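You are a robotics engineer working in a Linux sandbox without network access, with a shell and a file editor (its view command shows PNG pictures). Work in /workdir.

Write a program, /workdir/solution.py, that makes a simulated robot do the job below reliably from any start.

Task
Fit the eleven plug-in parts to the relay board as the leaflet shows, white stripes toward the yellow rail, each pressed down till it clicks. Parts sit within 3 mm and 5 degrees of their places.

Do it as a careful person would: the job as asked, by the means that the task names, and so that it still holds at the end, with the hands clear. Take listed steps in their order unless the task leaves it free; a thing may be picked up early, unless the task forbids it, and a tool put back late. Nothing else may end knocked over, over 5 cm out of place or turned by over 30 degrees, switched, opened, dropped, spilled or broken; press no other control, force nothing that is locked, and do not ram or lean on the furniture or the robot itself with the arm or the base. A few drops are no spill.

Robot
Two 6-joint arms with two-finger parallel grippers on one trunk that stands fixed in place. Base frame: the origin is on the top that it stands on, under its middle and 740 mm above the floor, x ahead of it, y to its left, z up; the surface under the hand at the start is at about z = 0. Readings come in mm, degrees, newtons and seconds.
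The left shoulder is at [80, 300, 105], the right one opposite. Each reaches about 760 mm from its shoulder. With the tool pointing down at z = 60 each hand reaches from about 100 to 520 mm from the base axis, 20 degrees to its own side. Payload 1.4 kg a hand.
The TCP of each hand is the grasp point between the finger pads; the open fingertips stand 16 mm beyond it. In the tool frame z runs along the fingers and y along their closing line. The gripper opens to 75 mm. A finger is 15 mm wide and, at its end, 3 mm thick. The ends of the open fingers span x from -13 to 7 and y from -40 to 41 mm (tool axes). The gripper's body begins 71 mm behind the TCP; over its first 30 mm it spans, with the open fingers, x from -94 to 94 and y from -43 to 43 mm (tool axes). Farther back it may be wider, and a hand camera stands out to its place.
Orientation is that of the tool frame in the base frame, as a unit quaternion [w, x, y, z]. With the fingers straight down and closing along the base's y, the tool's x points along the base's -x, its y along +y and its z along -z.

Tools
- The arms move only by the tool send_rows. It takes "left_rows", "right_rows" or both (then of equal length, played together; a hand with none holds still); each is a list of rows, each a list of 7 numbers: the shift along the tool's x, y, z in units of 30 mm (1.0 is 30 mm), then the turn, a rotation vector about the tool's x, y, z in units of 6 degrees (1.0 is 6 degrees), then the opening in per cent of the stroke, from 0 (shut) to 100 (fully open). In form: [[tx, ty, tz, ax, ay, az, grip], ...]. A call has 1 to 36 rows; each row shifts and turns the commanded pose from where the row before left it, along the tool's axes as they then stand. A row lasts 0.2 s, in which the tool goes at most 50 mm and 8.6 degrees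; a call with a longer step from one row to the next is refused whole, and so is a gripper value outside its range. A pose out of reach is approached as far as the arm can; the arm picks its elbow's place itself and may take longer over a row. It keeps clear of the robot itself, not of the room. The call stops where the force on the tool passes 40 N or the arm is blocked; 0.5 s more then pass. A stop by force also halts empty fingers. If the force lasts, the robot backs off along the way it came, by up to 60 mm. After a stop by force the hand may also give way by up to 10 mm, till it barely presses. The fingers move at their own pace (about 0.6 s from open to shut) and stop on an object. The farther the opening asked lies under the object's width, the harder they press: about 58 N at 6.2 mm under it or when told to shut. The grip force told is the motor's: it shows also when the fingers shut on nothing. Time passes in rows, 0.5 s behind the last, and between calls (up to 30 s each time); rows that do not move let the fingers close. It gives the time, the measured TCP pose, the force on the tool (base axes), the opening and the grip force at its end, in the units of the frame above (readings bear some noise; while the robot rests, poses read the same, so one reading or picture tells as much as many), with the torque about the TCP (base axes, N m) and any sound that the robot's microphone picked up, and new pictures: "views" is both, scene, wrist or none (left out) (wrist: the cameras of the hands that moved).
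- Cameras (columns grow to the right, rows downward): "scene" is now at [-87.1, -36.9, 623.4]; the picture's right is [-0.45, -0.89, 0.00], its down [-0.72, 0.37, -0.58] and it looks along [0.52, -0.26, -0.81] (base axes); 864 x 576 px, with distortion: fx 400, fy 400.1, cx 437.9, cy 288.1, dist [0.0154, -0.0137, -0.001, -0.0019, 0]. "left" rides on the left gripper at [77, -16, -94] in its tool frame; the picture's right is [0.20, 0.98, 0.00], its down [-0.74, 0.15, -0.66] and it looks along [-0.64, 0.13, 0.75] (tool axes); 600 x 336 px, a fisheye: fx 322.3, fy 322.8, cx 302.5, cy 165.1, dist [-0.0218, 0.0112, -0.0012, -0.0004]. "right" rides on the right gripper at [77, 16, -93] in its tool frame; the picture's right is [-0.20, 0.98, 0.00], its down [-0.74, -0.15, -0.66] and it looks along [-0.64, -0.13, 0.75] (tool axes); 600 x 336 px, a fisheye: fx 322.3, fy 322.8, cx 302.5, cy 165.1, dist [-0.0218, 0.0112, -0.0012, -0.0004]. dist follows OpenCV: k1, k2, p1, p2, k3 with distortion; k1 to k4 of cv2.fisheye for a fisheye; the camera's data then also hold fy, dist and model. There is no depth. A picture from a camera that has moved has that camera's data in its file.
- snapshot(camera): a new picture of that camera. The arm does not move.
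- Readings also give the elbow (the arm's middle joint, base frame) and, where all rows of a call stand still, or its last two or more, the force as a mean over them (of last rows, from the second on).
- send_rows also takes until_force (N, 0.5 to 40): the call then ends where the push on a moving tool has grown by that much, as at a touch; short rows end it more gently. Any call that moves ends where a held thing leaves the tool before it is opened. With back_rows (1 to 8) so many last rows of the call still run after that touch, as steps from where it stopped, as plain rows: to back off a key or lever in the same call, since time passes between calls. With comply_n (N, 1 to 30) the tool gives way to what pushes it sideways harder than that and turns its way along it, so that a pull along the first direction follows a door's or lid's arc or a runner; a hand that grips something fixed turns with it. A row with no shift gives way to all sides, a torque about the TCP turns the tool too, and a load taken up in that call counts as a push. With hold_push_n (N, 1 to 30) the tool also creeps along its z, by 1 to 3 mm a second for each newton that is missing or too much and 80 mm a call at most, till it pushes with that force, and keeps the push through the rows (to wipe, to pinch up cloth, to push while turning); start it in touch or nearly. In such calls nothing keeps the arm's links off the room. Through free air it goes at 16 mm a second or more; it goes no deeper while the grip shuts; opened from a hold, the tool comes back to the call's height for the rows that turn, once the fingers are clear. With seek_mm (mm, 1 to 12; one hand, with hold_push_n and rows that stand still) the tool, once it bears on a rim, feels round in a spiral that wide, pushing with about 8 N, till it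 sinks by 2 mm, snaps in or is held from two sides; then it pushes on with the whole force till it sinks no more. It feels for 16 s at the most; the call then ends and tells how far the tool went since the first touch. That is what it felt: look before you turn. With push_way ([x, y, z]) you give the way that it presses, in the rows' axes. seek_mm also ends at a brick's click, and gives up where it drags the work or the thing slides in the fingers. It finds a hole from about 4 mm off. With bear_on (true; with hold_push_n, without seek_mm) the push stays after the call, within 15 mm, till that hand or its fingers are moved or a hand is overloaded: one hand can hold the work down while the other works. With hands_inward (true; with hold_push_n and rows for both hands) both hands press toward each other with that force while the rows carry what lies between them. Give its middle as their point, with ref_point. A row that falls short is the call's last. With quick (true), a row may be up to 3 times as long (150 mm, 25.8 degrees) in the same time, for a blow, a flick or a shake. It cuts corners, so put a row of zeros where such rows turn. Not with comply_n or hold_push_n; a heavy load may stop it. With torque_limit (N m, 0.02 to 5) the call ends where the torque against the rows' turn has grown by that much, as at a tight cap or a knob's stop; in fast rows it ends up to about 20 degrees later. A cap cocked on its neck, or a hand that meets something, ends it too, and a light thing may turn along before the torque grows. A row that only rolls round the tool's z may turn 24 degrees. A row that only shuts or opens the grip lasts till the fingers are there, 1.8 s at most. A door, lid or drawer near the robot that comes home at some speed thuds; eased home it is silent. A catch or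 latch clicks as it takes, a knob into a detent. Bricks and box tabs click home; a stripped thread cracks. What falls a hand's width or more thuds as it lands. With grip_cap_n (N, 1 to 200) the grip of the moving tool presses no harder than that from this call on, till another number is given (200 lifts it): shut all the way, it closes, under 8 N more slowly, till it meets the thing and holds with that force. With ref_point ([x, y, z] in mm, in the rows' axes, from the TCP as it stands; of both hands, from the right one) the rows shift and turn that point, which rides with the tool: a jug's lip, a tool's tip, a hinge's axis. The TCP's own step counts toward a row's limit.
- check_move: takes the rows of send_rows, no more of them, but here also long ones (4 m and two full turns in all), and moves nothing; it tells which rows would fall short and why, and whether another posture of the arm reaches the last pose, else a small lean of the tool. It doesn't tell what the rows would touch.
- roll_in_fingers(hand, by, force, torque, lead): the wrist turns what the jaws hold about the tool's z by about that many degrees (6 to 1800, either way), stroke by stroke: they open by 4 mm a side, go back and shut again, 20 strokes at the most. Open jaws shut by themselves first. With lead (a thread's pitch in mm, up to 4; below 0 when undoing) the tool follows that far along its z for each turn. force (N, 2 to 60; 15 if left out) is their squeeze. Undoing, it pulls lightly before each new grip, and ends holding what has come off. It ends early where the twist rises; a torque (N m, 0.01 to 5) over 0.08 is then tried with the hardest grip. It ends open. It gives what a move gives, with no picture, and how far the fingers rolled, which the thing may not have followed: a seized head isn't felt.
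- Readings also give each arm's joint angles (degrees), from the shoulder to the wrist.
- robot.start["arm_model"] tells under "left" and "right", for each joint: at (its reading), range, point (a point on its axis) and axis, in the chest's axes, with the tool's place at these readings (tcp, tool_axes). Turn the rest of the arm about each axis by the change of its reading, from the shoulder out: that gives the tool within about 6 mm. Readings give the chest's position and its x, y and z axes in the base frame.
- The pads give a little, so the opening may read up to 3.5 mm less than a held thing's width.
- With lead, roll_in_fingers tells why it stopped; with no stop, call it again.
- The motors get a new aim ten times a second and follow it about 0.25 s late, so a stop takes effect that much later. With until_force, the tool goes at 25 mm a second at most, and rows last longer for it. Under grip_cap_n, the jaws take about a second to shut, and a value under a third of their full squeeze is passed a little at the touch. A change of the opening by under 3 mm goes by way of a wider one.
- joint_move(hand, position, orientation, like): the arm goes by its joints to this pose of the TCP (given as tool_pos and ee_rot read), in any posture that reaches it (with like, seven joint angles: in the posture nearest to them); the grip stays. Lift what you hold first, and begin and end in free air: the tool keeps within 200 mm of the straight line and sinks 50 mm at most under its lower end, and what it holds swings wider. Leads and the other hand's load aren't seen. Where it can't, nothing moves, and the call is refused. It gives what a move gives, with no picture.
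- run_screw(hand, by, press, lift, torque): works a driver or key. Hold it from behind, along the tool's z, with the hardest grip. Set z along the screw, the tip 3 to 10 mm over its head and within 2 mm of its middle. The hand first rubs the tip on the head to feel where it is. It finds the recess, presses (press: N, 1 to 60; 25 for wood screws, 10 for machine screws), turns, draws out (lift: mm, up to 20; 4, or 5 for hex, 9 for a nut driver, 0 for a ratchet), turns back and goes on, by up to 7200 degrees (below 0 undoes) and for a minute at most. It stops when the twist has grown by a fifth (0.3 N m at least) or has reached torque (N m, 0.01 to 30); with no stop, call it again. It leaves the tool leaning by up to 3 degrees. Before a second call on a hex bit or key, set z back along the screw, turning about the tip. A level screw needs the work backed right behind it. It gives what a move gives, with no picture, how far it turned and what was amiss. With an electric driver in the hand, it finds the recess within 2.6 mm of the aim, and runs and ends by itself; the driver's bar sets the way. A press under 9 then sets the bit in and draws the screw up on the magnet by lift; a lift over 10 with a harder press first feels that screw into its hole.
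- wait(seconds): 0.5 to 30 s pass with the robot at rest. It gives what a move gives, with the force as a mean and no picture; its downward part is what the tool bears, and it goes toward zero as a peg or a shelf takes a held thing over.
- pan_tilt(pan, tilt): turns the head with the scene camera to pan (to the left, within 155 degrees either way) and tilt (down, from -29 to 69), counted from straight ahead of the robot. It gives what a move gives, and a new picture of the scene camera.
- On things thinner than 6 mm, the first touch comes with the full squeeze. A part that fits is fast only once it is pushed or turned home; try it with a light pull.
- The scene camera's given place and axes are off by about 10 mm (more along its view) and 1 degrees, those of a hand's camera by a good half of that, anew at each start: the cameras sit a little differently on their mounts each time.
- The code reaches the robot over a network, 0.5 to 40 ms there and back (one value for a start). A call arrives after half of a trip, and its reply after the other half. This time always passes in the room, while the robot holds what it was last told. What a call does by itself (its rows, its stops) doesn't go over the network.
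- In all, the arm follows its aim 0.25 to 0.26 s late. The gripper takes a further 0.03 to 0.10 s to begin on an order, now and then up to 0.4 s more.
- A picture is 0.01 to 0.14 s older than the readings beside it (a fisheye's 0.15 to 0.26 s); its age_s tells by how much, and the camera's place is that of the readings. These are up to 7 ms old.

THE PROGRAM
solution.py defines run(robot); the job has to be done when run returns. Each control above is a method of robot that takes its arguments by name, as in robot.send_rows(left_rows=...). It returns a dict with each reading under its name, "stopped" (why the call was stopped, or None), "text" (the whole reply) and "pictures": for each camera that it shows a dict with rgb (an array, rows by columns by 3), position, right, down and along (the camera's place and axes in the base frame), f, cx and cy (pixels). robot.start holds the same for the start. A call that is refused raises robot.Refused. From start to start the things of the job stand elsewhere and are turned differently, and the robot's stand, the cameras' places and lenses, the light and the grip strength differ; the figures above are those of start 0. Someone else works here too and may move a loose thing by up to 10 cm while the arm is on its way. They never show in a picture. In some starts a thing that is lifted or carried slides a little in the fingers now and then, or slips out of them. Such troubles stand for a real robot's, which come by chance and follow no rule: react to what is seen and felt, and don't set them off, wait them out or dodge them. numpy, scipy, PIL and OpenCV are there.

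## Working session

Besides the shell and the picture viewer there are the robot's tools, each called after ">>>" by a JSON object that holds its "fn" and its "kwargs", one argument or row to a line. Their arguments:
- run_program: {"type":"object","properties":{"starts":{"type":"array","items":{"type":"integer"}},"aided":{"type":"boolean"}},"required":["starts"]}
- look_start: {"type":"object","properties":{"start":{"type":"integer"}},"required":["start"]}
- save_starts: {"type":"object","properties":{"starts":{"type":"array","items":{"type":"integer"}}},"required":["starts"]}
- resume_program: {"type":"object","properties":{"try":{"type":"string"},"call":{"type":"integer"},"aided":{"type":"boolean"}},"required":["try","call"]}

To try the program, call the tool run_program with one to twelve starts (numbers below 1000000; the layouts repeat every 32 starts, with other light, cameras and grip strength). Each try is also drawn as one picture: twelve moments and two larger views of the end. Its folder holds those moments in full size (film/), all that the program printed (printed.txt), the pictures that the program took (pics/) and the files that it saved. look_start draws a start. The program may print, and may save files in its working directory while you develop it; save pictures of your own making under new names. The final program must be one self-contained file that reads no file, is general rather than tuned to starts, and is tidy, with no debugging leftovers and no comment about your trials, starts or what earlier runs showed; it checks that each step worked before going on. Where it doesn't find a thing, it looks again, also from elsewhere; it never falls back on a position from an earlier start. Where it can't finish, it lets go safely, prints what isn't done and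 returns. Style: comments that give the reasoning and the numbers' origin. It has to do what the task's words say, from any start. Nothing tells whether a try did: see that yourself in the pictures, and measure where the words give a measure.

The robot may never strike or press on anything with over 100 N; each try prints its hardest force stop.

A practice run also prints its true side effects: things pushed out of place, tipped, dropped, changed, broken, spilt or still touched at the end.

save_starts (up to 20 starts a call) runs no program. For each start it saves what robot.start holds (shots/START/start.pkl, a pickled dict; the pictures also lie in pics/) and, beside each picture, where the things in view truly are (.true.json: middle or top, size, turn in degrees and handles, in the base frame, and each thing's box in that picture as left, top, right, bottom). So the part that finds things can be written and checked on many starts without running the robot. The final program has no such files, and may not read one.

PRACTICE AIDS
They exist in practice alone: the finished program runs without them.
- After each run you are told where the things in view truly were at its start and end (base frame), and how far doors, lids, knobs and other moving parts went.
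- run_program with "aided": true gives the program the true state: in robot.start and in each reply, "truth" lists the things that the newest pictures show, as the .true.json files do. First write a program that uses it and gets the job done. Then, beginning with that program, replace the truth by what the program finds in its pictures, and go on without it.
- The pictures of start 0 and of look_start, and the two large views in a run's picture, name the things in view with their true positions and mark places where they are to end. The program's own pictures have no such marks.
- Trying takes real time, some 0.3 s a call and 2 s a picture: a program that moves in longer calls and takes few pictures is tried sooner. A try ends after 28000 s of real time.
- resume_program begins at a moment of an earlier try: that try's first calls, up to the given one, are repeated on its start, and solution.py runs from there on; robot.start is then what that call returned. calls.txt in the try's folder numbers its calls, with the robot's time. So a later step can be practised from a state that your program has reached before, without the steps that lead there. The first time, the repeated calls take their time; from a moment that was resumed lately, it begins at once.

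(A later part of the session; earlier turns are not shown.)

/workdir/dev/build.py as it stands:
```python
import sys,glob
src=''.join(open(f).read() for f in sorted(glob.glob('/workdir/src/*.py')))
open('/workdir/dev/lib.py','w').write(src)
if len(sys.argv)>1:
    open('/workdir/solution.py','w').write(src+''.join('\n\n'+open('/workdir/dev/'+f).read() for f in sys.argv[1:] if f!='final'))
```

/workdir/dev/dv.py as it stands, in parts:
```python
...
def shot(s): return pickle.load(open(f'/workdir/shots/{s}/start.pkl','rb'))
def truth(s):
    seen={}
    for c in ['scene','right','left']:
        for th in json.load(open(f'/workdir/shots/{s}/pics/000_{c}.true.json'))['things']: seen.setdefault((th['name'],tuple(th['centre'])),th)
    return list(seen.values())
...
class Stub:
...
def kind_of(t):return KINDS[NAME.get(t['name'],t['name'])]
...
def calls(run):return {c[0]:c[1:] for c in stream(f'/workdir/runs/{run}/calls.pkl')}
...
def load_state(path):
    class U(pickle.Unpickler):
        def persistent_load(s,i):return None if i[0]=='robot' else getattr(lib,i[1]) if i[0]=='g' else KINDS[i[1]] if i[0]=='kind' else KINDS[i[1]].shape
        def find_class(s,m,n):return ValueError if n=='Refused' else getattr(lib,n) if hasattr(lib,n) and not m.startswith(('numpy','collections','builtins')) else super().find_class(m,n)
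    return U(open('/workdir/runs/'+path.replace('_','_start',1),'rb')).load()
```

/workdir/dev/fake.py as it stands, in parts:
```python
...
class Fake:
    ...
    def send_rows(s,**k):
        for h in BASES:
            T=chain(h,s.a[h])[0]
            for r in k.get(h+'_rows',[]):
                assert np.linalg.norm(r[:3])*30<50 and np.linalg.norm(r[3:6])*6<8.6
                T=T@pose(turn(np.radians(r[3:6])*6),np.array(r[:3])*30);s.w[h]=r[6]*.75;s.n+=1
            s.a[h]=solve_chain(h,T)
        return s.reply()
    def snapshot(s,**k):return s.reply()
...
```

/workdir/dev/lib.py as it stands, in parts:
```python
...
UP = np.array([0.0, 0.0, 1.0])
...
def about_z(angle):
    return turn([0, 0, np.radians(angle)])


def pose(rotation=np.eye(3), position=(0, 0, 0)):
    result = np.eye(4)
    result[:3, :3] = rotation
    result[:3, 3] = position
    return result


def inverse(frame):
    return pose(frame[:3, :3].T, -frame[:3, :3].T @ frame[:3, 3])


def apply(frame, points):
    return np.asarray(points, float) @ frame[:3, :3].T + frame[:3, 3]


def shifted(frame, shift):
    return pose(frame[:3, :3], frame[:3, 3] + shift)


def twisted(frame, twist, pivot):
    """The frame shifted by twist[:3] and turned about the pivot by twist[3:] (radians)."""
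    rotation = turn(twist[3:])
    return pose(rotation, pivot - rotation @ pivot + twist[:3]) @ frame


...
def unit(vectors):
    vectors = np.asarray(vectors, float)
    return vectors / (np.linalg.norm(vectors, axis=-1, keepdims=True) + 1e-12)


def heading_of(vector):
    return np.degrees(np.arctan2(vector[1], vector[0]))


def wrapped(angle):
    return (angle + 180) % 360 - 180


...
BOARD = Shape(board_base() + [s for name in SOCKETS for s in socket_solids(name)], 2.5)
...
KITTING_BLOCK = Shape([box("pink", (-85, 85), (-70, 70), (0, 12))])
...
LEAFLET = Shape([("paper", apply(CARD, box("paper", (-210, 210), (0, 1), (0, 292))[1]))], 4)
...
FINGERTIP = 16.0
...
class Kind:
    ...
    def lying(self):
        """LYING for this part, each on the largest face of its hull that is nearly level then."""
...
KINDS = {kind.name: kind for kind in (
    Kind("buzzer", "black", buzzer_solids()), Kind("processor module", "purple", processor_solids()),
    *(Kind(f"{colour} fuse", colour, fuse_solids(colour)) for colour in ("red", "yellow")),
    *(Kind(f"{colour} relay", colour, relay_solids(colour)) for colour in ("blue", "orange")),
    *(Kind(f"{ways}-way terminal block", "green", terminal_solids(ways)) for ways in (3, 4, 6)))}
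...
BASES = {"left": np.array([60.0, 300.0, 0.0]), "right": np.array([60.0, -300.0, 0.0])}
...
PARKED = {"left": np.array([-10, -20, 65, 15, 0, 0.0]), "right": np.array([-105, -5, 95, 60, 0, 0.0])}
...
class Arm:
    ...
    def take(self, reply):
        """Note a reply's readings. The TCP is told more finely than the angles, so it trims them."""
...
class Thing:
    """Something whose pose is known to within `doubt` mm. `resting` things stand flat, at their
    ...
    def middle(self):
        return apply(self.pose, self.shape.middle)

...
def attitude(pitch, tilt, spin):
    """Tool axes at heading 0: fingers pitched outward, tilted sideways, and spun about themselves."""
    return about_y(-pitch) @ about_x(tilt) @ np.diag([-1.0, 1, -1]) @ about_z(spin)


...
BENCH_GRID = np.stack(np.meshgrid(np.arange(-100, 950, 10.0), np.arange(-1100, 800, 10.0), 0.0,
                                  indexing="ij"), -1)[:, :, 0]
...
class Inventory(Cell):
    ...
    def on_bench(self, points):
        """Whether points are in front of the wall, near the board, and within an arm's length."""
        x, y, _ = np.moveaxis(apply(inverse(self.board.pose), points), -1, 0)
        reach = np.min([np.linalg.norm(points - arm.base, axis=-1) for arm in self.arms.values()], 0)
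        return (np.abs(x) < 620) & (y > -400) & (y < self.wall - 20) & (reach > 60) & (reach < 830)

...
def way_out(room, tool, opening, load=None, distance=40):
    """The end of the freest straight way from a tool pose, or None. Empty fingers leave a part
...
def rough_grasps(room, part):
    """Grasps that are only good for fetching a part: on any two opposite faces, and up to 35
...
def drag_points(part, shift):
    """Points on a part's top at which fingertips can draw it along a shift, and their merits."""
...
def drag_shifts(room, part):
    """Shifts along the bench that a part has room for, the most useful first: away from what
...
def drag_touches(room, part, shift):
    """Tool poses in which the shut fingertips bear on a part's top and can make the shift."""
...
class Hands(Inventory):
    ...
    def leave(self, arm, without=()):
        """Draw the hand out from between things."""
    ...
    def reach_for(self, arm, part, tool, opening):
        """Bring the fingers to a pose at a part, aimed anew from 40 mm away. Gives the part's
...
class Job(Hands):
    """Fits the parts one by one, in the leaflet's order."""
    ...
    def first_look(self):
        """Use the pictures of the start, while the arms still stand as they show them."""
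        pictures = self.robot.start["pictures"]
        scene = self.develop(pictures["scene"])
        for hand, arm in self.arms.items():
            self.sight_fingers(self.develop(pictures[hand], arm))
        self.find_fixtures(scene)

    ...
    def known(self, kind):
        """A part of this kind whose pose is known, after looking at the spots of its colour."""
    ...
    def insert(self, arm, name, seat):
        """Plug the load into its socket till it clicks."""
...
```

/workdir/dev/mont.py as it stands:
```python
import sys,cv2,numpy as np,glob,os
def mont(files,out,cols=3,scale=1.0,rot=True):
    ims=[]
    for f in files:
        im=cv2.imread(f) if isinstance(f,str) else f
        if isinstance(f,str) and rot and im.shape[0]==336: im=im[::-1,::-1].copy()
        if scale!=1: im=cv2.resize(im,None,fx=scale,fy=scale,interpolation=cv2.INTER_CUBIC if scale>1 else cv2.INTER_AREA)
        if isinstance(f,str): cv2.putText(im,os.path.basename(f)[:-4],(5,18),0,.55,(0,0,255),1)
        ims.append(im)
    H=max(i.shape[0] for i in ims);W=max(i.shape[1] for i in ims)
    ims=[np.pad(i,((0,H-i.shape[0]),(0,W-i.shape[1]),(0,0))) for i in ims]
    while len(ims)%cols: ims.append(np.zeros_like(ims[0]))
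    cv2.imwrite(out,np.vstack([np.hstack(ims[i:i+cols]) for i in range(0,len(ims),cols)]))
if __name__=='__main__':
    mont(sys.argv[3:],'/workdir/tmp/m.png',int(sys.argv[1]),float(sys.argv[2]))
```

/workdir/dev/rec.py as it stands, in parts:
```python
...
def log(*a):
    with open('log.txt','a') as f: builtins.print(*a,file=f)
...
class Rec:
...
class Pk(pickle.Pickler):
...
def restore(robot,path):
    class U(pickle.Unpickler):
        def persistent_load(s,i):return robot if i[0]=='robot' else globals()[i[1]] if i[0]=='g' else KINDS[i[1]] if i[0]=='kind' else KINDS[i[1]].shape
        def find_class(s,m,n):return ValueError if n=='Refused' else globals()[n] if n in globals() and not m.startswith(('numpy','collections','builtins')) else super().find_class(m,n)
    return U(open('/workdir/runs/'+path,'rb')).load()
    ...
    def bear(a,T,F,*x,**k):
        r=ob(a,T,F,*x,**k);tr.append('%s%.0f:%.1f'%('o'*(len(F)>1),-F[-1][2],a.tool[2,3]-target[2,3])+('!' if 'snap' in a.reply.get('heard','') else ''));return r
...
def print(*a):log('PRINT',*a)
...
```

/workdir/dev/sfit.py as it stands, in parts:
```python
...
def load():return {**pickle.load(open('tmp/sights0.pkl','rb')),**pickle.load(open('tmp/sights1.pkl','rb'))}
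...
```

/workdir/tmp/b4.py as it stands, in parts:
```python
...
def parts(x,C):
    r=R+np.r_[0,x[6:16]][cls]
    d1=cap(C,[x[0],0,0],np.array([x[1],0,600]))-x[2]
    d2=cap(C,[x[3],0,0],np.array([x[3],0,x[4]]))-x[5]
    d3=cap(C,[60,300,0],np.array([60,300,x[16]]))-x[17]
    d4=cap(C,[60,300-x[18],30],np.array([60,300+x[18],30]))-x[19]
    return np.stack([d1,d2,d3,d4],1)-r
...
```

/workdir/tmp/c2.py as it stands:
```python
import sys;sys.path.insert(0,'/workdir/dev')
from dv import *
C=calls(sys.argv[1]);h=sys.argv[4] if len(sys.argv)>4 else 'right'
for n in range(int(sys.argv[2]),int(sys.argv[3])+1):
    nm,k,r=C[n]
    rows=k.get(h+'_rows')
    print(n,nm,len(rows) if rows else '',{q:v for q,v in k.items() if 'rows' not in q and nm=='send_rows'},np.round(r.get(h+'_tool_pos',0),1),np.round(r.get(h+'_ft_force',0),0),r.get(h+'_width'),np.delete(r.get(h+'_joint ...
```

```bash
cd /workdir; export OMP_NUM_THREADS=1 OPENBLAS_NUM_THREADS=1; grep -A16 "== X2 call 580" runs/027_start32/log.txt | cut -c1-220; python3 tmp/c2.py 027_start32 604 622; grep -A8 "== F2 call 233" runs/027_start53/log.txt | cut -c1-200; grep calibrated runs/027_start53/log.txt runs/021_start21/log.txt
```

```text
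== X2 call 580 pic 121 t 997 cpu 202
inspect 124 green [ 345.4 -732.9   12. ] -> 6-way terminal block [ 329.6 -723.6   13.2] yaw -167 tilt 1 | true six-way t [329.0, -723.0, 13.0] -167.0 0
  recheck 125 [ 0.1  0.1  0.2 -0.  -0.2  0.2] 1.00/0.70/712 6-way terminal block [ 329.6 -723.5   13.4] yaw -167 tilt 1 | true six-way t [329.0, -723.0, 13.0] -167.0 0
  picked 598 right  width 14.1 of 14.2 [-3.   0.  10.9] [-0.3  0.  -1. ]
  load 126 True [-0.8  0.1 -0.4 -0.9  0.3  0.2] 0.61/0.40/346 0.62/0.40/345
  load 127 True [ 0.1 -0.1 -0.1  0.1 -0.2 -0.3] 0.80/0.33/87 0.68/0.23/73
  load 128 True [ 0.1  0.  -0.2  0.1 -0.3 -0.1] 0.83/0.29/89 0.84/0.30/90
  push 615 6-way terminal block True 3:5.1 o3:3.8 7:-2.3! end [ 0.1 -2.6 -2.3 -0.8  0.1 -0.1] F [0.8 0.7 4.1] z [-0.   0.3 -1. ]
   ! 616 {'heard': 'pop'}
inspect 131 green [ 288.1 -287.    39. ] -> None
PRINT setback at X2: the 6-way terminal block is not seated in X2
look round 134 1 0
inspect 146 green [139.1  76.9  12. ] -> 4-way terminal block [129.2  90.2  13.1] yaw -64 tilt 0 | true four-way  [130.0, 91.0, 13.0] -64.0 0
PRINT no 6-way terminal block is to be found
== X3 call 744 pic 169 t 1366 cpu 250
  recheck 170 [ 1.   2.  -0.1  0.1 -0.  -1.1] 1.00/0.73/544 4-way terminal block [130.2  92.2  13. ] yaw -65 tilt 0 | true four-way  [130.0, 91.0, 13.0] -64.0 0
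  picked 756 right  width 14.0 of 14.2 [ 1.  -0.  15.4] [ 0.  0. -1.]
604 send_rows 2 {} [ 275.  -275.6   71.7] [0. 0. 0.] 14.1 [-15.6  -5.8 126.4  64.7  76.   72.2]   
605 wait  {} [ 274.7 -275.2   71.9] [-0.  0.  0.] 14.1 [-15.5  -5.8 126.4  64.8  76.   72.2]   
606 snapshot  {} 0 0 None [0 0]   
607 send_rows 2 {} [ 275.9 -274.7   68.5] [0. 0. 1.] 14.1 [-15.6  -5.1 126.8  63.9  75.3  72. ]   
608 send_rows 2 {} [ 277.9 -275.9   65.9] [-0. -0.  0.] 14.1 [-15.9  -4.5 126.9  63.3  75.2  72. ]   
609 send_rows 2 {} [ 277.1 -276.    64.4] [0. 0. 1.] 14.1 [-16.   -4.6 127.4  62.8  75.2  72. ]   
610 send_rows 2 {} [ 277.  -275.9   64.8] [ 0. -0. -1.] 14.0 [-16.   -4.7 127.4  62.8  75.2  72. ]   
611 send_rows 2 {} [ 276.4 -275.5   65.6] [-0.  0. -0.] 14.0 [-15.9  -4.9 127.4  63.   75.2  72.1]   
612 send_rows 3 {} [ 277.4 -276.2   65.4] [ 0. -1.  1.] 14.0 [-16.   -4.9 127.4  62.8  75.2  72.1]   
613 send_rows 3 {} [ 276.2 -276.9   58.2] [ 0. -0.  2.] 14.0 [-15.9  -4.5 128.5  61.4  75.8  72.1]   
614 send_rows 14 {} [ 276.8 -276.3   56.9] [ 0. -0.  0.] 14.1 [-15.7  -4.1 128.5  61.1  75.7  72.1]   
615 send_rows 2 {} [ 276.8 -277.8   50.8] [1. 1. 4.] 14.1 [-15.8  -3.8 129.5  59.5  76.1  72.2]   snap
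616 send_rows 1 {} [ 276.3 -276.    51.5] [ 0. -0. -0.] 14.1 [-15.7  -3.8 129.5  59.7  75.8  72.2]   pop
617 send_rows 1 {} [ 275.7 -276.9   50.6] [-1. -0.  0.] 20.9 [-15.9  -3.8 129.7  59.5  75.9  71.9]   
618 send_rows 4 {} [ 277.8 -276.4   85.7] [-0. -1. -0.] 20.9 [-15.6  -5.6 123.   68.4  75.9  72.3]   
619 wait  {} [ 277.8 -276.4   85.7] [-0. -1. -1.] 20.9 [-15.6  -5.6 123.   68.4  75.9  72.3]   
620 snapshot  {} 0 0 None [0 0]   
621 send_rows 6 {} [ 273.9 -296.7   79.4] [ 2. -0.  1.] 75.0 [-24.1 -13.3 131.6  57.6  70.1  54.6]   
622 wait  {} [ 273.7 -296.9   79.1] [ 1. -0.  1.] 75.0 [-24.2 -13.3 131.7  57.5  70.1  54.6]   
== F2 call 233 pic 54 t 508 cpu 130
inspect 56 yellow [ 807.3 -331.2   12. ] -> yellow fuse [ 814.  -343.5    4.2] yaw -99 tilt 89 | true yellow fu [815.0, -344.0, 5.0] -99.0 88
PRINT setback at F2: no way to get at the yellow fuse
inspect 58 yellow [ 815.9 -333.1    4.3] -> yellow fuse [ 814.8 -345.     4.1] yaw -99 tilt 89 | true yellow fu [815.0, -344.0, 5.0] -99.0 88
PRINT setback at F2: no way to get at the yellow fuse
inspect 61 yellow [ 816.7 -334.6    4.2] -> yellow fuse [ 814.4 -344.8    4.2] yaw 81 tilt 88 | true yellow fu [815.0, -344.0, 5.0] -99.0 88
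PRINT setback at F2: no way to get at the yellow fuse
inspect 63 yellow [ 816.3 -334.4    4.2] -> yellow fuse [ 814.3 -344.1    4.2] yaw -99 tilt 89 | true yellow fu [815.0, -344.0, 5.0] -99.0 88
PRINT setback at F2: no way to get at the yellow fuse
runs/027_start53/log.txt:calibrated right 7 pic 13 [1. 6. 1. 5. 0. 5. 1.] [ 3.4  5.6 -4.9 -0.1 -1.  -0.2] [-0.6  0.4 -0.1 -0.1 -2.8  3.8]
runs/027_start53/log.txt:calibrated left 5 pic 22 [0. 3. 9. 2. 4.] [ 7.9  8.6 -5.8 -0.2 -0.9 -0.9] [ 2.  -0.4  0.   2.5  2.6  2.4]
runs/021_start21/log.txt:calibrated right 7 pic 13 [1. 4. 1. 4. 1. 3. 1.] [-7.1  9.  -5.4 -0.1 -1.2 -0.8] [-0.   0.7 -0.5 -0.  -2.9  3.8]
runs/021_start21/log.txt:calibrated left 5 pic 22 [0. 2. 1. 2. 2.] [-5.5 12.1 -5.5 -0.3 -1.  -1.1] [ 2.1 -0.1  0.2  2.4  2.5  2.2]
```

```bash
cd /workdir; export OMP_NUM_THREADS=1 OPENBLAS_NUM_THREADS=1; ls runs/027_start53/*.pkl | tr '\n' ' '; cat > tmp/d3.py <<'E'
import sys;sys.path.insert(0,'/workdir/dev')
from dv import *
k=KINDS['yellow fuse']
c=load_state('027_53/state246.pkl' if os.path.exists('runs/027_start53/state246.pkl') else sys.argv[1])[0];arm=c.arms['right']
sp=[s for s in c.spots if s.colour=='yellow'];print([s.middle for s in sp])
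room=c.room(arm,alone=True,without=sp)
for way in (1,2):
    R=about_z(-99)@k.lying[way];T=pose(R,np.r_[sp[0].middle[:2],0]-[*(R@k.shape.middle)[:2],(k.shape.hull@R[2]).min()])
    p=Thing(k,k.shape,T,True,1);S=drag_shifts(room,p)
    print(way,len(S),np.linalg.norm((p.middle-arm.base)[:2]),R[:,2])
    for s in S[:12:3]:
        P,m=drag_points(p,s)
        D=drag_touches(room,p,s);print('   ',s,len(D),m.max(),len(P),(m>m.max()-5).sum(),P[m>m.max()-5][:,0].min()-p.middle[0],D and (apply(D[0],(0,0,16))-p.middle,D[0][:3,2]),[ (way_out(room,t,0) is not None) for t in D[:10]])
E
python3 tmp/d3.py 027_53/state239.pkl; grep -h dragged runs/023*/log.txt runs/024*/log.txt
```

```text
runs/027_start53/calls.pkl runs/027_start53/notes.pkl runs/027_start53/state115.pkl runs/027_start53/state173.pkl runs/027_start53/state233.pkl runs/027_start53/state239.pkl runs/027_start53/state245.pkl runs/027_start53/state254.pkl runs/027_start53/state260.pkl runs/027_start53/state266.pkl runs/027_start53/state272.pkl runs/027_start53/state281.pkl runs/027_start53/state287.pkl runs/027_start53/state293.pkl runs/027_start53/state299.pkl runs/027_start53/state305.pkl runs/027_start53/state311.pkl runs/027_start53/state320.pkl runs/027_start53/state326.pkl runs/027_start53/state332.pkl runs/027_start53/state338.pkl runs/027_start53/state344.pkl runs/027_start53/state35.pkl runs/027_start53/state350.pkl runs/027_start53/state356.pkl runs/027_start53/state362.pkl runs/027_start53/state402.pkl runs/027_start53/state460.pkl runs/027_start53/state500.pkl runs/027_start53/state540.pkl runs/027_start53/state603.pkl runs/027_start53/state710.pkl runs/027_start53/state744.pkl runs/027_start53/state750.pkl runs/027_start53/state756.pkl runs/027_start53/state762.pkl runs/027_start53/state768.pkl runs/027_start53/state774.pkl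 runs/027_start53/state780.pkl runs/027_start53/state789.pkl runs/027_start53/state795.pkl runs/027_start53/state801.pkl runs/027_start53/state807.pkl runs/027_start53/state816.pkl runs/027_start53/state822.pkl runs/027_start53/state828.pkl runs/027_start53/state834.pkl runs/027_start53/state840.pkl runs/027_start53/state847.pkl runs/027_start53/state856.pkl runs/027_start53/state862.pkl runs/027_start53/state868.pkl runs/027_start53/state874.pkl [array([ 815.94, -333.11,    4.25])]
1 68 753.947323046894 [-0.99  0.16  0.05]
    [-65.   0.   0.] 0 5.485684674239038 106 77 -7.963007966597388 [] []
    [-45.   0.   0.] 0 5.485684674239051 106 77 -7.963007966597388 [] []
    [-43.47 -11.65   0.  ] 0 5.589893560977114 106 77 -7.963007966597388 [] []
    [-30.   0.   0.] 0 5.485684674239051 106 77 -7.963007966597388 [] []
2 68 753.947323046894 [ 0.99 -0.16  0.05]
    [-65.   0.   0.] 0 5.856548316118392 106 75 -1.9916061009140549 [] []
    [-62.79 -16.82   0.  ] 0 5.841307216235348 106 77 -1.9916382623542859 [] []
    [-43.47 -11.65   0.  ] 0 5.841307216235342 106 77 -1.9916382623542859 [] []
    [-30.   0.   0.] 0 5.856548316118409 106 75 -1.9916061009140549 [] []
  dragged 257 right [-62.8 -16.8   0. ] [ 0.8 -0.3 -0.5] [ 0.2  0.9 -0.3] [-4.2 55.6 68.1 -4.2 15.9 74.6]
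  dragged 275 right [-46.  46.   0.] [ 0.9 -0.  -0.5] [-0.1 -1.  -0. ] [  7.8  50.2  81.7 -10.5   9.7 -89. ]
  dragged 293 right [-62.8  16.8   0. ] [ 0.7 -0.3 -0.7] [ 0.2  1.  -0.2] [ 3.2 40.5 84.  11.6 18.7 88. ]
  dragged 311 right [-46.  46.   0.] [ 0.5  0.  -0.9] [ 0.2 -1.   0.1] [ 13.   43.1  69.9  38.2   7.1 -94.6]
  dragged 412 right [-46.  46.   0.] [ 0.9 -0.4 -0.4] [ 0.4  0.9 -0.1] [ -3.1  49.3  86.4 -15.   18.3  86.9]
  dragged 440 right [-46.  46.   0.] [ 0.9  0.2 -0.5] [ 0.2 -1.   0. ] [  -3.5   49.2   80.8   -6.3  -13.8 -101.6]
```

```bash
cd /workdir; export OMP_NUM_THREADS=1 OPENBLAS_NUM_THREADS=1; cat > tmp/d4.py <<'E'
import sys;sys.path.insert(0,'/workdir/dev')
from dv import *
L=[]
for s in range(32):
    for t in truth(s):
        if t['name'] in('kitting block','leaflet') or 'board' in t['name']:continue
        c=np.array(t['centre']);r=min(np.linalg.norm(c[:2]-b[:2]) for b in BASES.values())
        L.append((round(r),s,t['name'],t['centre'],t.get('tilt')))
for l in sorted(L)[::-1][:22]:print(l)
print(len(L))
E
python3 tmp/d4.py; grep -A60 "== K4 call 529" runs/027_start19/log.txt | grep -v recheck | cut -c1-200
```

```text
(756, 21, 'yellow fuse', [815.0, -344.0, 5.0], 88)
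(745, 18, 'processor module', [805.0, -292.0, 13.0], 0)
(744, 29, 'blue relay', [798.0, -397.0, 19.0], 0)
(736, 16, 'blue relay', [780.0, -455.0, 14.0], 90)
(733, 18, 'six-way terminal block', [783.0, -418.0, 13.0], 0)
(733, 10, 'processor module', [790.0, -233.0, 13.0], 0)
(731, 30, 'yellow fuse', [786.0, -386.0, 5.0], 88)
(727, 27, 'blue relay', [780.0, -397.0, 19.0], 0)
(719, 25, 'processor module', [768.0, -425.0, 13.0], 0)
(717, 19, 'blue relay', [764.0, -434.0, 19.0], 0)
(716, 22, 'processor module', [746.0, -504.0, 13.0], 0)
(711, 15, 'yellow fuse', [752.0, -464.0, 5.0], 88)
(708, 2, 'six-way terminal block', [766.0, -350.0, 13.0], 0)
(686, 3, 'blue relay', [746.0, -321.0, 19.0], 0)
(682, 19, 'three-way terminal block', [679.0, -587.0, 13.0], 0)
(675, 31, 'processor module', [729.0, -391.0, 13.0], 0)
(662, 22, 'three-way terminal block', [703.0, -456.0, 13.0], 0)
(657, 4, 'three-way terminal block', [682.0, -513.0, 13.0], 0)
(655, 28, 'three-way terminal block', [714.0, -262.0, 13.0], 0)
(646, 20, 'three-way terminal block', [673.0, -504.0, 13.0], 0)
(643, 26, 'yellow fuse', [703.0, -287.0, 5.0], 88)
(634, 26, 'blue relay', [662.0, -498.0, 19.0], 0)
350
== K4 call 529 pic 131 t 1004 cpu 197
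inspect 133 blue [ 763.2 -433.1   12. ] -> blue relay [ 764.2 -433.8   18.5] yaw 117 tilt 0 | true blue rela [764.0, -434.0, 19.0] 116.0 0
  dragged 547 right [-46. -46.   0.] [ 0.9  0.1 -0.5] [ 0.1 -1.   0. ] [-17.1  48.3  83.1  -2.5 -17.8 -97.8]
inspect 136 blue [ 696.4 -471.7   18.9] -> blue relay [ 770.4 -440.5    9.8] yaw -151 tilt 91 | true blue rela [769.0, -441.0, 11.0] -124.0 90
  dragged 562 right [-56.3 -32.5   0. ] [ 0.8 -0.4 -0.5] [ 0.3  0.9 -0.3] [-16.   48.4  81.   -4.3  12.6  79.6]
inspect 140 blue [ 697.5 -458.7   10.2] -> blue relay [ 764.7 -444.    10. ] yaw -144 tilt 91 | true blue rela [764.0, -445.0, 11.0] 46.0 90
  dragged 583 right [-56.3 -32.5   0. ] [ 0.8 -0.2 -0.5] [-0.4 -0.9 -0.3] [ -8.8  49.   79.7  -3.1   4.  -65.1]
inspect 143 blue [ 689.8 -464.4   10.3] -> blue relay [ 761.7 -447.8    9.8] yaw -151 tilt 91 | true blue rela [760.0, -448.0, 11.0] 37.0 90
  dragged 599 right [-56.3 -32.5   0. ] [ 0.7 -0.4 -0.6] [ 0.5  0.9 -0. ] [-15.2  47.3  80.1   4.9  13.9 100.2]
inspect 147 blue [ 688.4 -470.    10.2] -> blue relay [ 759.  -449.1   10. ] yaw -150 tilt 91 | true blue rela [758.0, -450.0, 11.0] 44.0 90
  dragged 619 right [-56.3 -32.5   0. ] [ 0.9 -0.2 -0.4] [-0.   0.9 -0.5] [-22.5  51.   79.7 -12.7  -6.1  58.2]
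inspect 151 blue [ 688.4 -468.6   10.4] -> blue relay [ 750.3 -454.8   10. ] yaw -136 tilt 91 | true blue rela [750.0, -456.0, 11.0] 43.0 90
   ! 635 {'stopped': '17 (right hand): the force on the tool passed its limit at 40 N (the readings ar'}
  dragged 637 right [-56.3 -32.5   0. ] [ 0.8  0.1 -0.6] [-0.  -1.  -0.2] [-14.9  50.9  70.1  10.7 -14.3 -87.1]
inspect 154 blue [ 704.7 -468.6   10.3] -> blue relay [ 750.2 -456.8    9.8] yaw -151 tilt 91 | true blue rela [748.0, -457.0, 11.0] 38.0 90
  dragged 655 right [-43.5 -11.6   0. ] [ 0.6 -0.7 -0.4] [ 0.4  0.7 -0.5] [-10.4  49.6  76.6  -0.3  34.4  73.5]
inspect 158 blue [ 688.7 -460.8   10.2] -> blue relay [ 742.5 -460.9    9.8] yaw -156 tilt 91 | true blue rela [741.0, -461.0, 11.0] 42.0 90
  dragged 677 right [-56.3 -32.5   0. ] [ 0.9  0.1 -0.5] [0.  1.  0.1] [-27.4  51.6  79.6  -2.3 -24.8  84.1]
inspect 161 blue [ 671.9 -483.    10.2] -> blue relay [ 737.3 -465.     9.8] yaw -130 tilt 91 | true blue rela [736.0, -465.0, 11.0] 38.0 90
  dragged 693 right [-56.3 -32.5   0. ] [ 0.8 -0.2 -0.5] [-0.4 -0.8 -0.4] [-11.3  46.4  82.8  -4.    2.7 -55.5]
inspect 165 blue [ 663.3 -485.5   10.2] -> blue relay [ 738.4 -463.8    9.8] yaw -150 tilt 91 | true blue rela [737.0, -464.0, 11.0] 38.0 90
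  dragged 714 right [-43.5 -11.6   0. ] [ 0.8  0.1 -0.6] [ 0.1 -1.  -0. ] [-17.2  45.2  83.7   4.9 -16.2 -97.1]
== K4 call 714 pic 166 t 1476 cpu 348
inspect 168 blue [ 676.6 -465.4   10.2] -> blue relay [ 738.9 -463.3    9.8] yaw -131 tilt 91 | true blue rela [738.0, -464.0, 11.0] 37.0 90
  dragged 732 right [-56.3 -32.5   0. ] [ 0.8 -0.2 -0.5] [-0.1  0.8 -0.6] [-23.8  49.8  72.9   2.8  -6.1  47.1]
inspect 173 blue [ 665.7 -483.    10.2] -> blue relay [ 739.5 -462.8    9.9] yaw -131 tilt 91 | true blue rela [739.0, -463.0, 11.0] 37.0 90
   ! 754 {'stopped': '16 (right hand): the force on the tool passed its limit at 40 N (the readings ar'}
  dragged 756 right [-56.3 -32.5   0. ] [ 0.8 -0.2 -0.6] [0.3 0.9 0.1] [-19.6  51.6  71.1   8.6  -2.4  99.7]
inspect 177 blue [ 697.5 -477.6   10.3] -> blue relay [ 740.4 -462.7    9.7] yaw -153 tilt 91 | true blue rela [739.0, -463.0, 11.0] 37.0 90
   ! 776 {'stopped': '16 (right hand): the force on the tool passed its limit at 40 N (the readings ar'}
  dragged 778 right [-56.3 -32.5   0. ] [ 0.8  0.1 -0.6] [-0.2 -0.9 -0.4] [-15.2  51.6  64.1  18.  -13.7 -67. ]
inspect 182 blue [ 689.1 -480.2   10.2] -> None
look round 185 blu(717,-477) gre(491,-344) gre(664,-580) 2 0
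inspect 189 blue [ 717.8 -477.8   12. ] -> blue relay [ 725.3 -477.4   18.5] yaw -144 tilt 180 | true blue rela [725.0, -477.0, 19.0] -144.0 180
  picked 817 right rough width 26.8 of 36.0 [-0.  -1.5 18.8] [-0.7 -0.4  0.6]
  approach 824 short 7.8 [ 7.9 -1.2 10.8]
  aside 826 {'topple': False} [ 161.8 -112.2   25.3]
inspect 196 blue [ 161.8 -112.2   25.3] -> blue relay [ 175.4 -127.3   18.9] yaw -177 tilt 179 | true blue rela [175.0, -128.0, 19.0] -177.0 180
  picked 855 left rough width 20.2 of 22.0 [-0.3  4.2 32.3] [-0.  -0.1  1. ]
  approach 859 short 5.9 [-4.4 -0.8  6.8]
  aside 861 {'topple': True} [136.9 130.6  23.9]
inspect 200 blue [136.9 130.6  23.9] -> blue relay [159.1 123.7  13.8] yaw -70 tilt 91 | true blue rela [158.0, 125.0, 14.0] -70.0 90
  picked 881 right  width 19.9 of 20.6 [ -0.  -10.   20.2] [-0.  -0.7 -0.7]
  load 202 True [-0.1  0.1 -0.1  0.   0.2  0.1] 1.00/0.79/919 1.00/0.77/898
  load 203 True [-0.1 -0.   0.3  0.1 -0.2 -0. ] 0.95/0.81/852 0.86/0.82/831
```

```bash
cd /workdir; export OMP_NUM_THREADS=1 OPENBLAS_NUM_THREADS=1; python3 tmp/c2.py 027_start19 541 548 | cut -c1-170;echo; python3 tmp/c2.py 027_start19 557 563| cut -c1-170; echo; python3 tmp/c2.py 027_start19 578 584| cut -c1-170;echo;  python3 tmp/c2.py 027_start19 631 638| cut -c1-170; SC=0.9 python3 dev/see.py 027_19:134,137,141,144,148,152
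```

```text
541 send_rows 2 {} [ 763.7 -427.6   41.3] [-4.  1.  0.] 0.0 [ -9.8  63.7  53.2   4.1  77.3 -94.8]   
542 send_rows 2 {} [ 763.5 -427.7   41.4] [-0.  0.  0.] 0.0 [ -9.9  63.7  53.3   4.   77.  -94.8]   
543 send_rows 2 {} [ 762.6 -428.3   39.7] [ 4. -1.  0.] 0.0 [-10.   63.6  53.6   4.   76.9 -94.9]   
544 send_rows 2 {} [ 762.1 -428.9   38.8] [-5.  1. -1.] 0.0 [-10.   63.7  53.2   4.8  76.7 -95.2]   
545 send_rows 26 {} [ 704.4 -476.7    0.5] [ 3. -0.  1.] 0.0 [-16.   56.6  71.6  -0.5  72.6 -97.3]   
546 send_rows 1 {} [ 705.7 -474.7    1.3] [-2.  1. -2.] 0.0 [-15.9  56.6  71.4  -0.6  72.3 -97.3]   
547 send_rows 4 {} [ 670.4 -477.7   14.5] [ 4. -2. -0.] 0.0 [-17.1  48.3  83.1  -2.5  72.2 -97.8]   
548 send_rows 12 {} [ 634.6 -454.5   97.9] [-2. -1.  0.] 75.0 [ -4.9  42.   72.6  24.9 112.8 -97.8]   

557 send_rows 2 {} [ 746.5 -442.7   41.7] [-3.  1.  0.] 0.0 [-11.5  60.6  56.4   4.9 105.6  82.7]   
558 send_rows 4 {'until_force': 13} [ 770.2 -442.5   30.8] [-3.  0. -0.] 0.0 [-11.   69.9  40.7  11.3 106.2  82.8]   
559 send_rows 2 {'until_force': 13} [ 772.1 -437.9   29.7] [-12.   2.   1.] 0.0 [-10.5  70.7  39.2  12.2 106.6  82.8]   
560 send_rows 26 {} [ 709.4 -468.3    5.5] [5. 2. 1.] 0.0 [-14.8  56.7  70.4  -2.8 103.3  80.2]   
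561 send_rows 2 {} [ 710.9 -466.9    6.9] [ 6. -0. -0.] 0.0 [-14.7  56.6  70.5  -3.3 103.2  80.2]   
562 send_rows 4 {} [ 678.2 -471.    23.4] [ 3. -1. -0.] 0.0 [-16.   48.4  81.   -4.3 102.6  79.6]   
563 send_rows 14 {} [ 642.3 -463.4   93.8] [-7.  4. -2.] 74.7 [-25.1  43.4  71.2  25.1  68.9 105.2]   

578 send_rows 2 {} [ 762.5 -434.5   24.7] [ 1.  0. -0.] 0.3 [ -6.5  72.5  35.4  13.9  95.3 -63.5]   
579 send_rows 2 {} [ 762.2 -435.6   24.4] [ 6.  0. -0.] 0.3 [ -6.6  72.4  35.8  13.8  95.3 -63.5]   
580 send_rows 2 {} [ 762.7 -433.3   24.2] [ 3.  0. -1.] 0.3 [ -6.3  72.4  35.9  13.6  95.5 -63.5]   
581 send_rows 26 {} [ 697.6 -465.9    1.8] [4. 1. 2.] 0.3 [-10.4  56.3  70.4  -1.8  92.7 -65.9]   
582 send_rows 1 {} [ 699.1 -464.6    2.6] [-6.  1.  1.] 0.3 [-10.3  56.4  70.3  -2.1  92.5 -66. ]   
583 send_rows 4 {} [ 674.6 -447.1   19. ] [ 2. -0. -1.] 0.3 [ -8.8  49.   79.7  -3.1  94.  -65.1]   
584 send_rows 14 {} [ 627.5 -448.1   87.8] [-1.  0. -1.] 74.7 [ -4.2  40.6  77.4  21.6 113.3 -97.7]   

631 snapshot  {} 0 0 None [0 0]   
632 send_rows 2 {} [ 727.6 -443.9   39.4] [-3.  2.  0.] 0.0 [-12.   59.1  54.3  16.1  75.9 -85.7]   
633 send_rows 4 {'until_force': 13} [ 750.6 -449.5   27. ] [-5.  0. -0.] 0.0 [-12.   68.6  39.   21.3  76.2 -85.5]   
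634 send_rows 2 {} [ 750.  -449.7   25.3] [-2.  1. -0.] 0.0 [-12.   69.   38.3  22.1  76.1 -85.4]   
635 send_rows 26 {} [ 715.6 -475.9    9.9] [1. 0. 0.] 0.0 [-14.9  60.8  56.6  13.9  75.7 -87.1] stopped in row 17 (right hand): the force on the tool passed its limit at 
636 joint_move  {} [ 714.5 -475.     8.2] [-7.  1.  0.] 0.0 [-14.8  60.9  56.6  14.3  75.7 -87.1]   
637 send_rows 4 {} [ 685.7 -467.6   30.8] [ 8. -2. -0.] 0.0 [-14.9  50.9  70.1  10.7  75.7 -87.1]   
638 send_rows 12 {} [ 643.6 -453.3   95.3] [ 5. -0.  1.] 75.0 [ -4.7  43.6  70.8  24.  112.6 -97.9]   
```

View /workdir/tmp/m.png

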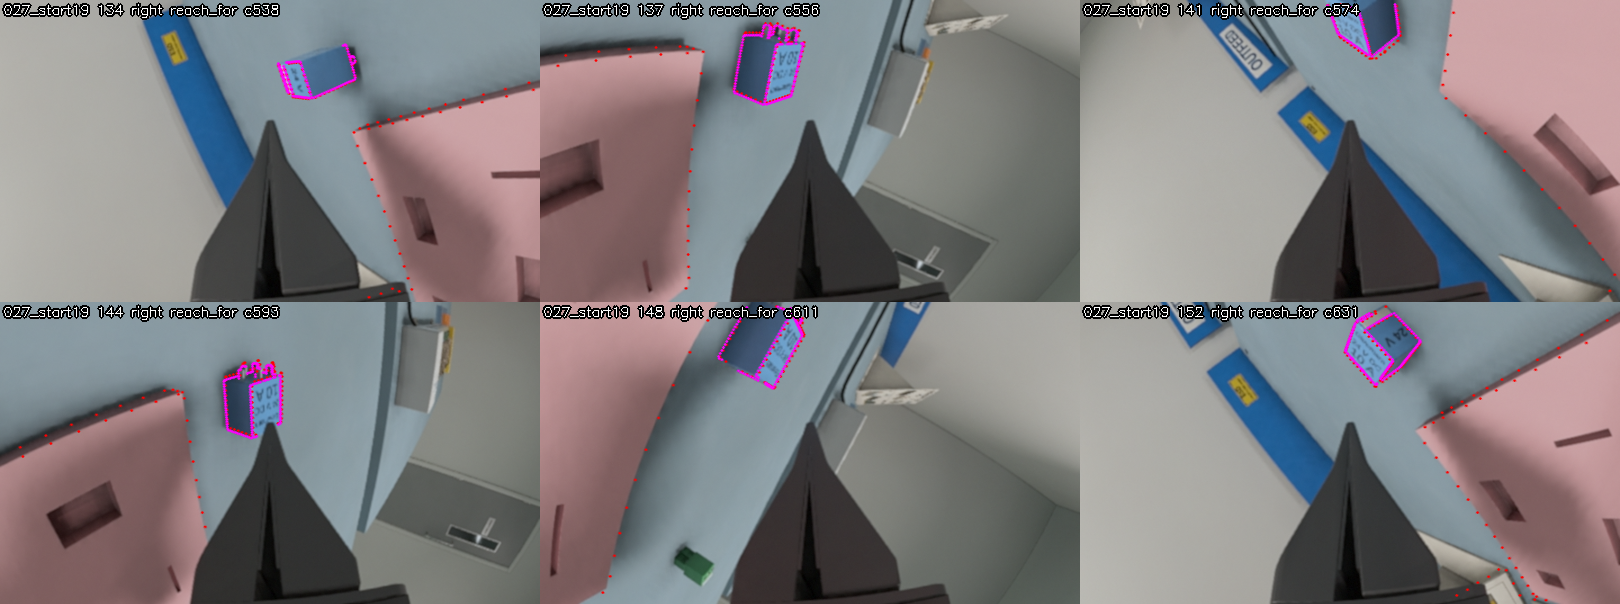

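```bash
cd /workdir; export OMP_NUM_THREADS=1 OPENBLAS_NUM_THREADS=1; cat >> dev/dv.py <<'E'
FAM=[(335,-300,-90),(335,-200,-90),(449.1,-187.4,-45),(378.3,-187.4,-45),(378.3,-116.7,-45),(378.3,-258.1,-45)]
def placed(k,c,yaw,way=0,level=0):
    R=about_z(yaw)@k.lying[way];return pose(R,np.r_[c[:2],level]-[*(R@k.shape.middle)[:2],(k.shape.hull@R[2]).min()])
def synth(s):
    "a cell built from the truth of a layout (nominal calibration); lying parts get a guessed side"
    c=Job(Stub(shot(s)));T=truth(s)
    ks=[t for t in T if t['name']=='kitting block'];c.kitting=[Thing('kitting block',KITTING_BLOCK,pose(about_z(t['yaw']),(*t['centre'][:2],0)),doubt=1.5) for t in ks]
    f=BOARDS[s];c.board=Thing('board',BOARD,pose(about_z(f[2]),(*f[:2],0)),doubt=1)
    L=[t for t in T if t['name']=='leaflet']
    lf=pose(about_z(L[0]['yaw']),(*L[0]['centre'][:2],0)) if L else c.board.pose@pose(position=(0,300,0))
    c.leaflet=Thing('leaflet',LEAFLET,lf,doubt=5);c.wall=apply(inverse(c.board.pose)@lf,(0,96.5,0))[1]+30
    for t in T:
        if t['name'] in('kitting block','leaflet') or 'board' in t['name']:continue
        k=kind_of(t);way=0 if t['tilt']<20 else 5 if t['tilt']>160 else min(range(1,5),key=lambda w:abs(apply(placed(k,np.zeros(3),0,w),k.shape.middle)[2]-t['centre'][2]))
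        c.parts.append(Thing(k,k.shape,placed(k,np.array(t['centre']),t['yaw'],way),True,1))
    for a in c.arms.values():a.read=PARKED[a.hand].copy();a.parked=True
    x,y=BENCH_GRID[...,0],BENCH_GRID[...,1];c.bare=c.on_bench(BENCH_GRID)&(x>60)
    return c
def board_of(s):
    p=Job(Stub(shot(s)));p.first_look();return min(FAM,key=lambda f:np.linalg.norm(p.board.pose[:2,3]-f[:2]))
if os.path.exists('/workdir/dev/boards.pkl'):BOARDS=pickle.load(open('/workdir/dev/boards.pkl','rb'))
E
cat > tmp/d5.py <<'E'
import sys;sys.path.insert(0,'/workdir/dev')
from dv import *
B={s:board_of(s) for s in range(32)};pickle.dump(B,open('dev/boards.pkl','wb'))
for f in FAM:print(f,[s for s in B if B[s]==f])
E
python3 tmp/d5.py
cat > tmp/d6.py <<'E'
import sys;sys.path.insert(0,'/workdir/dev')
from dv import *
for s in (21,18,29,16,10,30,27,25,19,22,15,2,3,31):
    c=synth(s);arm=c.arms['right']
    for p in c.parts:
        r=np.linalg.norm((p.middle-arm.base)[:2])
        if r>670 and p.middle[1]<0:
            t=time.time();G=rough_grasps(c.room(arm,[p],alone=True),p)
            print(s,p.kind.name,int(r),p.middle,len(G),G and ('%.1f'%G[0][0],G[0][1][:3,2],G[0][1][:3,0],G[0][2]),'%.1f'%(time.time()-t))
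E
python3 tmp/d6.py
```

```text
(335, -300, -90) [0]
(335, -200, -90) [1, 7, 9, 11, 12, 13, 14, 17, 23]
(449.1, -187.4, -45) [2, 3, 8, 10, 15, 16, 18, 19, 20, 21, 22, 25, 29, 30]
(378.3, -187.4, -45) [4, 5, 24, 26]
(378.3, -116.7, -45) [6, 28]
(378.3, -258.1, -45) [27, 31]
21 yellow fuse 756 [ 815.   -344.      4.19] 0 [] 1.1
18 processor module 745 [ 805. -292.   13.] 2 ('7.1', array([ 0.89,  0.27, -0.37]), array([ 0.25, -0.96, -0.1 ]), np.float64(24.0)) 2.4
18 6-way terminal block 732 [ 783.   -418.     13.05] 0 [] 1.7
29 blue relay 744 [ 798.   -397.     19.05] 0 [] 1.4
16 blue relay 736 [ 780.  -455.    13.5] 9 ('6.0', array([ 0.85, -0.18, -0.5 ]), array([-0.24,  0.71, -0.66]), np.float64(32.0)) 2.5
10 processor module 733 [ 790. -233.   13.] 2 ('7.0', array([ 0.87,  0.34, -0.37]), array([ 0.33, -0.94, -0.1 ]), np.float64(24.0)) 2.6
30 yellow fuse 731 [ 786.   -386.      4.19] 0 [] 1.4
27 blue relay 726 [ 780.   -397.     19.05] 59 ('4.9', array([ 0.79, -0.37, -0.48]), array([-0.25,  0.52, -0.81]), np.float64(26.0)) 2.3
25 processor module 718 [ 768. -425.   13.] 1 ('9.3', array([ 0.76,  0.37, -0.53]), array([ 0.43, -0.9 , -0.01]), np.float64(26.0)) 3.4
19 blue relay 716 [ 764.   -434.     19.05] 16 ('5.2', array([ 0.64, -0.63, -0.43]), array([ 0.13,  0.65, -0.75]), np.float64(38.0)) 2.0
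19 3-way terminal block 682 [ 679.   -587.     13.05] 300 ('2.3', array([ 0.72, -0.33, -0.61]), array([-0.47,  0.41, -0.78]), np.float64(18.0)) 1.0
22 processor module 715 [ 746. -504.   13.] 2 ('6.6', array([ 0.83, -0.25, -0.5 ]), array([-0.18,  0.73, -0.66]), np.float64(30.0)) 3.0
15 yellow fuse 711 [ 752.   -464.      4.19] 0 [] 1.8
2 6-way terminal block 707 [ 766.   -350.     13.05] 0 [] 1.7
3 blue relay 686 [ 746.   -321.     19.05] 300 ('2.6', array([ 0.76, -0.28, -0.59]), array([-0.41,  0.5 , -0.77]), np.float64(28.0)) 3.3
31 processor module 675 [ 729. -391.   13.] 211 ('3.8', array([ 0.79, -0.11, -0.61]), array([-0.57,  0.25, -0.78]), np.float64(40.0)) 4.4
```

```bash
cd /workdir; export OMP_NUM_THREADS=1 OPENBLAS_NUM_THREADS=1; cat > dev/exp_fr.py <<'E'
def run(robot):
    robot=Rec(robot);c,x=restore(robot,'027_start13/state159.pkl');robot.n=159
    for a in c.arms.values():a.take(robot.start)
    arm=c.arms['right'];k=KINDS['yellow fuse']
    def where():
        robot.snapshot(camera='right');t=[t for t in robot.truth if t['name']=='yellow fuse'];return (np.array(t[0]['centre']),t[0]['yaw']) if t else (np.zeros(3),0)
    try:
        part=c.known(k);sign=1
        for lean,spin,F,op in ((0,90,4,0),(0,90,4,0),(60,90,4,0),(60,90,4,0),(60,90,10,0),(60,90,10,0),(30,0,4,0),(30,0,4,0),(45,90,4,0),(45,90,4,0),(60,-90,1.5,0),(60,-90,1.5,0),(50,60,4,0),(50,60,4,0)):
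            head=heading_of(part.middle-arm.base);axes=about_z(head)@attitude(lean,0,spin)
            corners=axes@np.array([(x,y,FINGERTIP-1) for x in(-6.6,5.4) for y in(-2.9,2.9)]).T;w=np.exp(-corners[2:]/.7)
            top=apply(part.pose,(0,0,16));top[2]=8.2
            tool=pose(axes,top-(corners*w).sum(1)/w.sum())
            shift=25*sign*about_z(head)[:,0];sign=-sign
            c.reach_for(arm,part,shifted(tool,3*UP),0.0);a=where();t0=arm.tool
            start=shifted(arm.tool,-3*UP);shares=np.r_[0,0,0,np.linspace(0,1,9)]
            arm.bear([shifted(start,s*shift) for s in shares],[-F*UP+.5*F*unit(shift)*(s>0) for s in shares],(0,0,FINGERTIP))
            gone=(arm.tool-t0)[:3,3];f=arm.force;c.leave(arm,[part]);b=where()
            log('TEST',lean,spin,F,'tool',gone,'%.1f'%(gone@unit(shift)),'part',b[0]-a[0],'%.1f'%((b[0]-a[0])@unit(shift)),b[1]-a[1],f)
            part.pose=twisted(part.pose,np.r_[(b[0]-a[0])*[1,1,0],0,0,np.radians(wrapped(2*(b[1]-a[1]))/2)],part.middle)
    except Exception:log(traceback.format_exc())
E
python3 dev/build.py rec.py exp_fr.py
```

```text
(no output)
```

>>> {"fn": "resume_program", "kwargs": {
  "try": "027_start13",
  "call": 159,
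  "aided": true
}}

```text
start 13: the program ran to its end; ended at 542 s after 171 calls; force stops 0; side effects: none; picture: runs/028_start13/film.png
truly, at the start (base frame, mm): blue relay middle [114.0, -131.0, 19.0], turned -79.0 degrees; orange relay middle [251.0, 234.0, 19.0], turned -49.0 degrees; orange relay middle [324.0, -56.0, 23.0], turned 83.0 degrees; blue relay middle [183.0, -274.0, 19.0], turned -116.0 degrees; red fuse middle [441.0, -25.0, 5.0], turned -161.0 degrees; yellow fuse middle [326.0, -575.0, 5.0], turned -172.0 degrees; processor module middle [476.0, -465.0, 13.0], turned 172.0 degrees; plug-in buzzer middle [129.0, -14.0, 16.0], turned 29.0 degrees; three-way terminal block middle [353.0, -646.0, 13.0], turned -154.0 degrees; six-way terminal block middle [441.0, -271.0, 13.0], turned -128.0 degrees; four-way terminal block middle [328.0, 230.0, 13.0], turned -63.0 degrees; kitting block middle [278.0, -458.0, 6.0], turned -93.0 degrees; kitting block middle [325.0, 70.0, 6.0], turned -90.0 degrees; leaflet middle [619.0, -108.0, 133.0], turned -86.0 degrees
truly, at the end (base frame, mm): blue relay middle [114.0, -131.0, 19.0], turned -79.0 degrees; orange relay middle [324.0, -56.0, 23.0], turned 83.0 degrees; blue relay middle [183.0, -274.0, 19.0], turned -116.0 degrees; red fuse middle [329.0, -116.0, 40.0], turned 90.0 degrees; yellow fuse middle [319.0, -558.0, 5.0], turned 177.0 degrees; processor module middle [329.0, -236.0, 39.0], turned -91.0 degrees; plug-in buzzer middle [323.0, -298.0, 41.0], turned -90.0 degrees; three-way terminal block middle [353.0, -646.0, 13.0], turned -154.0 degrees; six-way terminal block middle [441.0, -271.0, 13.0], turned -128.0 degrees; four-way terminal block middle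 [328.0, 230.0, 13.0], turned -63.0 degrees; kitting block middle [278.0, -457.0, 6.0], turned -93.0 degrees
```

```bash
cd /workdir; grep -v recheck runs/028_start13/log.txt | cut -c1-200
```

```text
inspect 2 yellow [ 326.6 -564.1   12. ] -> yellow fuse [ 326.  -574.8    4.3] yaw -171 tilt 88 | true yellow fu [326.0, -575.0, 5.0] -172.0 88
TEST 0 90 4 tool [ 20.2 -25.   -2.4] 32.0 part [ 22. -25.   0.] 33.3 0.0 [-1.7  1.7  3.2]
TEST 0 90 4 tool [-19.4  22.4  -2.6] 29.6 part [-18.  22.   0.] 28.3 0.0 [ 1.9 -1.8  3.2]
TEST 60 90 4 tool [ 15.9 -18.2  -4.6] 24.2 part [ 17. -17.   0.] 24.0 2.0 [-1.6  0.2  2.9]
TEST 60 90 4 tool [-13.9  18.5  -4.3] 22.9 part [-12.  19.   0.] 22.0 1.0 [ 1.3 -0.8  3.5]
TEST 60 90 10 tool [ 17.7 -20.4  -6.5] 27.0 part [ 17. -18.   0.] 24.8 0.0 [-2.   1.7  7.3]
   ! 231 {'stopped': '15 (right hand): the arm was blocked (hand on something outside); the commanded '}
TEST 60 90 10 tool [-13.   17.3   0.6] 21.4 part [-12.  17.   0.] 20.5 0.0 [1.2 0.4 2.3]
TEST 30 0 4 tool [ 22.4 -22.8  -2.5] 32.0 part [ 23. -24.   0.] 33.2 1.0 [0.5 0.4 3.6]
TEST 30 0 4 tool [-16.9  16.6  -2.2] 23.7 part [-15.  15.   0.] 21.2 1.0 [ 1.9 -1.1  3.8]
TEST 45 90 4 tool [ 11.5 -17.8  -9.4] 20.7 part [0. 1. 0.] -0.7 4.0 [-1.2  0.9  1.5]
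TEST 45 90 4 tool [-16.8  19.5  -5.4] 25.6 part [-14.  17.   0.] 21.9 -1.0 [ 1.2 -1.3  3.6]
TEST 60 -90 1.5 tool [ 17.1 -16.6  -4.6] 23.8 part [ 14. -13.   0.] 19.1 0.0 [-0.2  1.6  1.8]
TEST 60 -90 1.5 tool [-19.4  17.3  -3.4] 25.9 part [-17.  16.   0.] 23.3 2.0 [ 0.5 -1.2 -0.1]
TEST 50 60 4 tool [ 13.4 -17.7  -8.8] 22.0 part [ 1. -1.  0.] 1.4 -1.0 [-1.1  0.4  1.1]
TEST 50 60 4 tool [-16.2  17.6  -4.4] 23.9 part [-14.   8.   0.] 15.6 340.0 [ 1.7 -1.8  4.4]
```

```bash
cd /workdir; export OMP_NUM_THREADS=1 OPENBLAS_NUM_THREADS=1; python3 - <<'E'
import sys;sys.path.insert(0,'/workdir/dev')
from dv import *
rows=calls('027_start19')[560][1]['right_rows']
open('dev/exp_rp.py','w').write(f'''
def run(robot):
    rows={np.round(rows,4).tolist()}
    ims=[]
    for a,b in ((0,0),(0,3),(3,6),(6,8),(8,10),(10,12),(12,14),(14,17),(17,20)):
        r=robot.send_rows(right_rows=rows[a:b]) if b else robot.wait(seconds=.5)
        s=robot.snapshot(camera='right');ims.append(s['pictures']['right']['rgb'][:220,150:450])
        log(b,r['right_tool_pos'],r['right_ft_force'],[(t['centre'],t['yaw'],t['tilt']) for t in s['truth'] if t['name']=='blue relay' and t['centre'][0]>600])
    cv2.imwrite('m.png',cv2.resize(np.vstack([np.hstack(ims[i:i+3]) for i in (0,3,6)])[:,:,::-1],None,fx=1.5,fy=1.5))
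''')
print(np.round(rows,2)[:8])
E
python3 dev/build.py rec.py exp_rp.py
```

```text
[[ 0.19 -0.97  0.21  0.68  0.09 -0.27  0.  ]
 [ 0.2  -0.96  0.22  0.68  0.1  -0.27  0.  ]
 [ 0.    0.    0.    0.    0.    0.    0.  ]
 [ 0.    0.    0.    0.    0.    0.    0.  ]
 [ 0.    0.    0.    0.    0.    0.    0.  ]
 [-0.45 -0.38  0.09  0.3  -0.29 -0.04  0.  ]
 [-0.08 -0.07 -0.04  0.    0.    0.01  0.  ]
 [-0.08 -0.07 -0.04  0.    0.    0.01  0.  ]]
```

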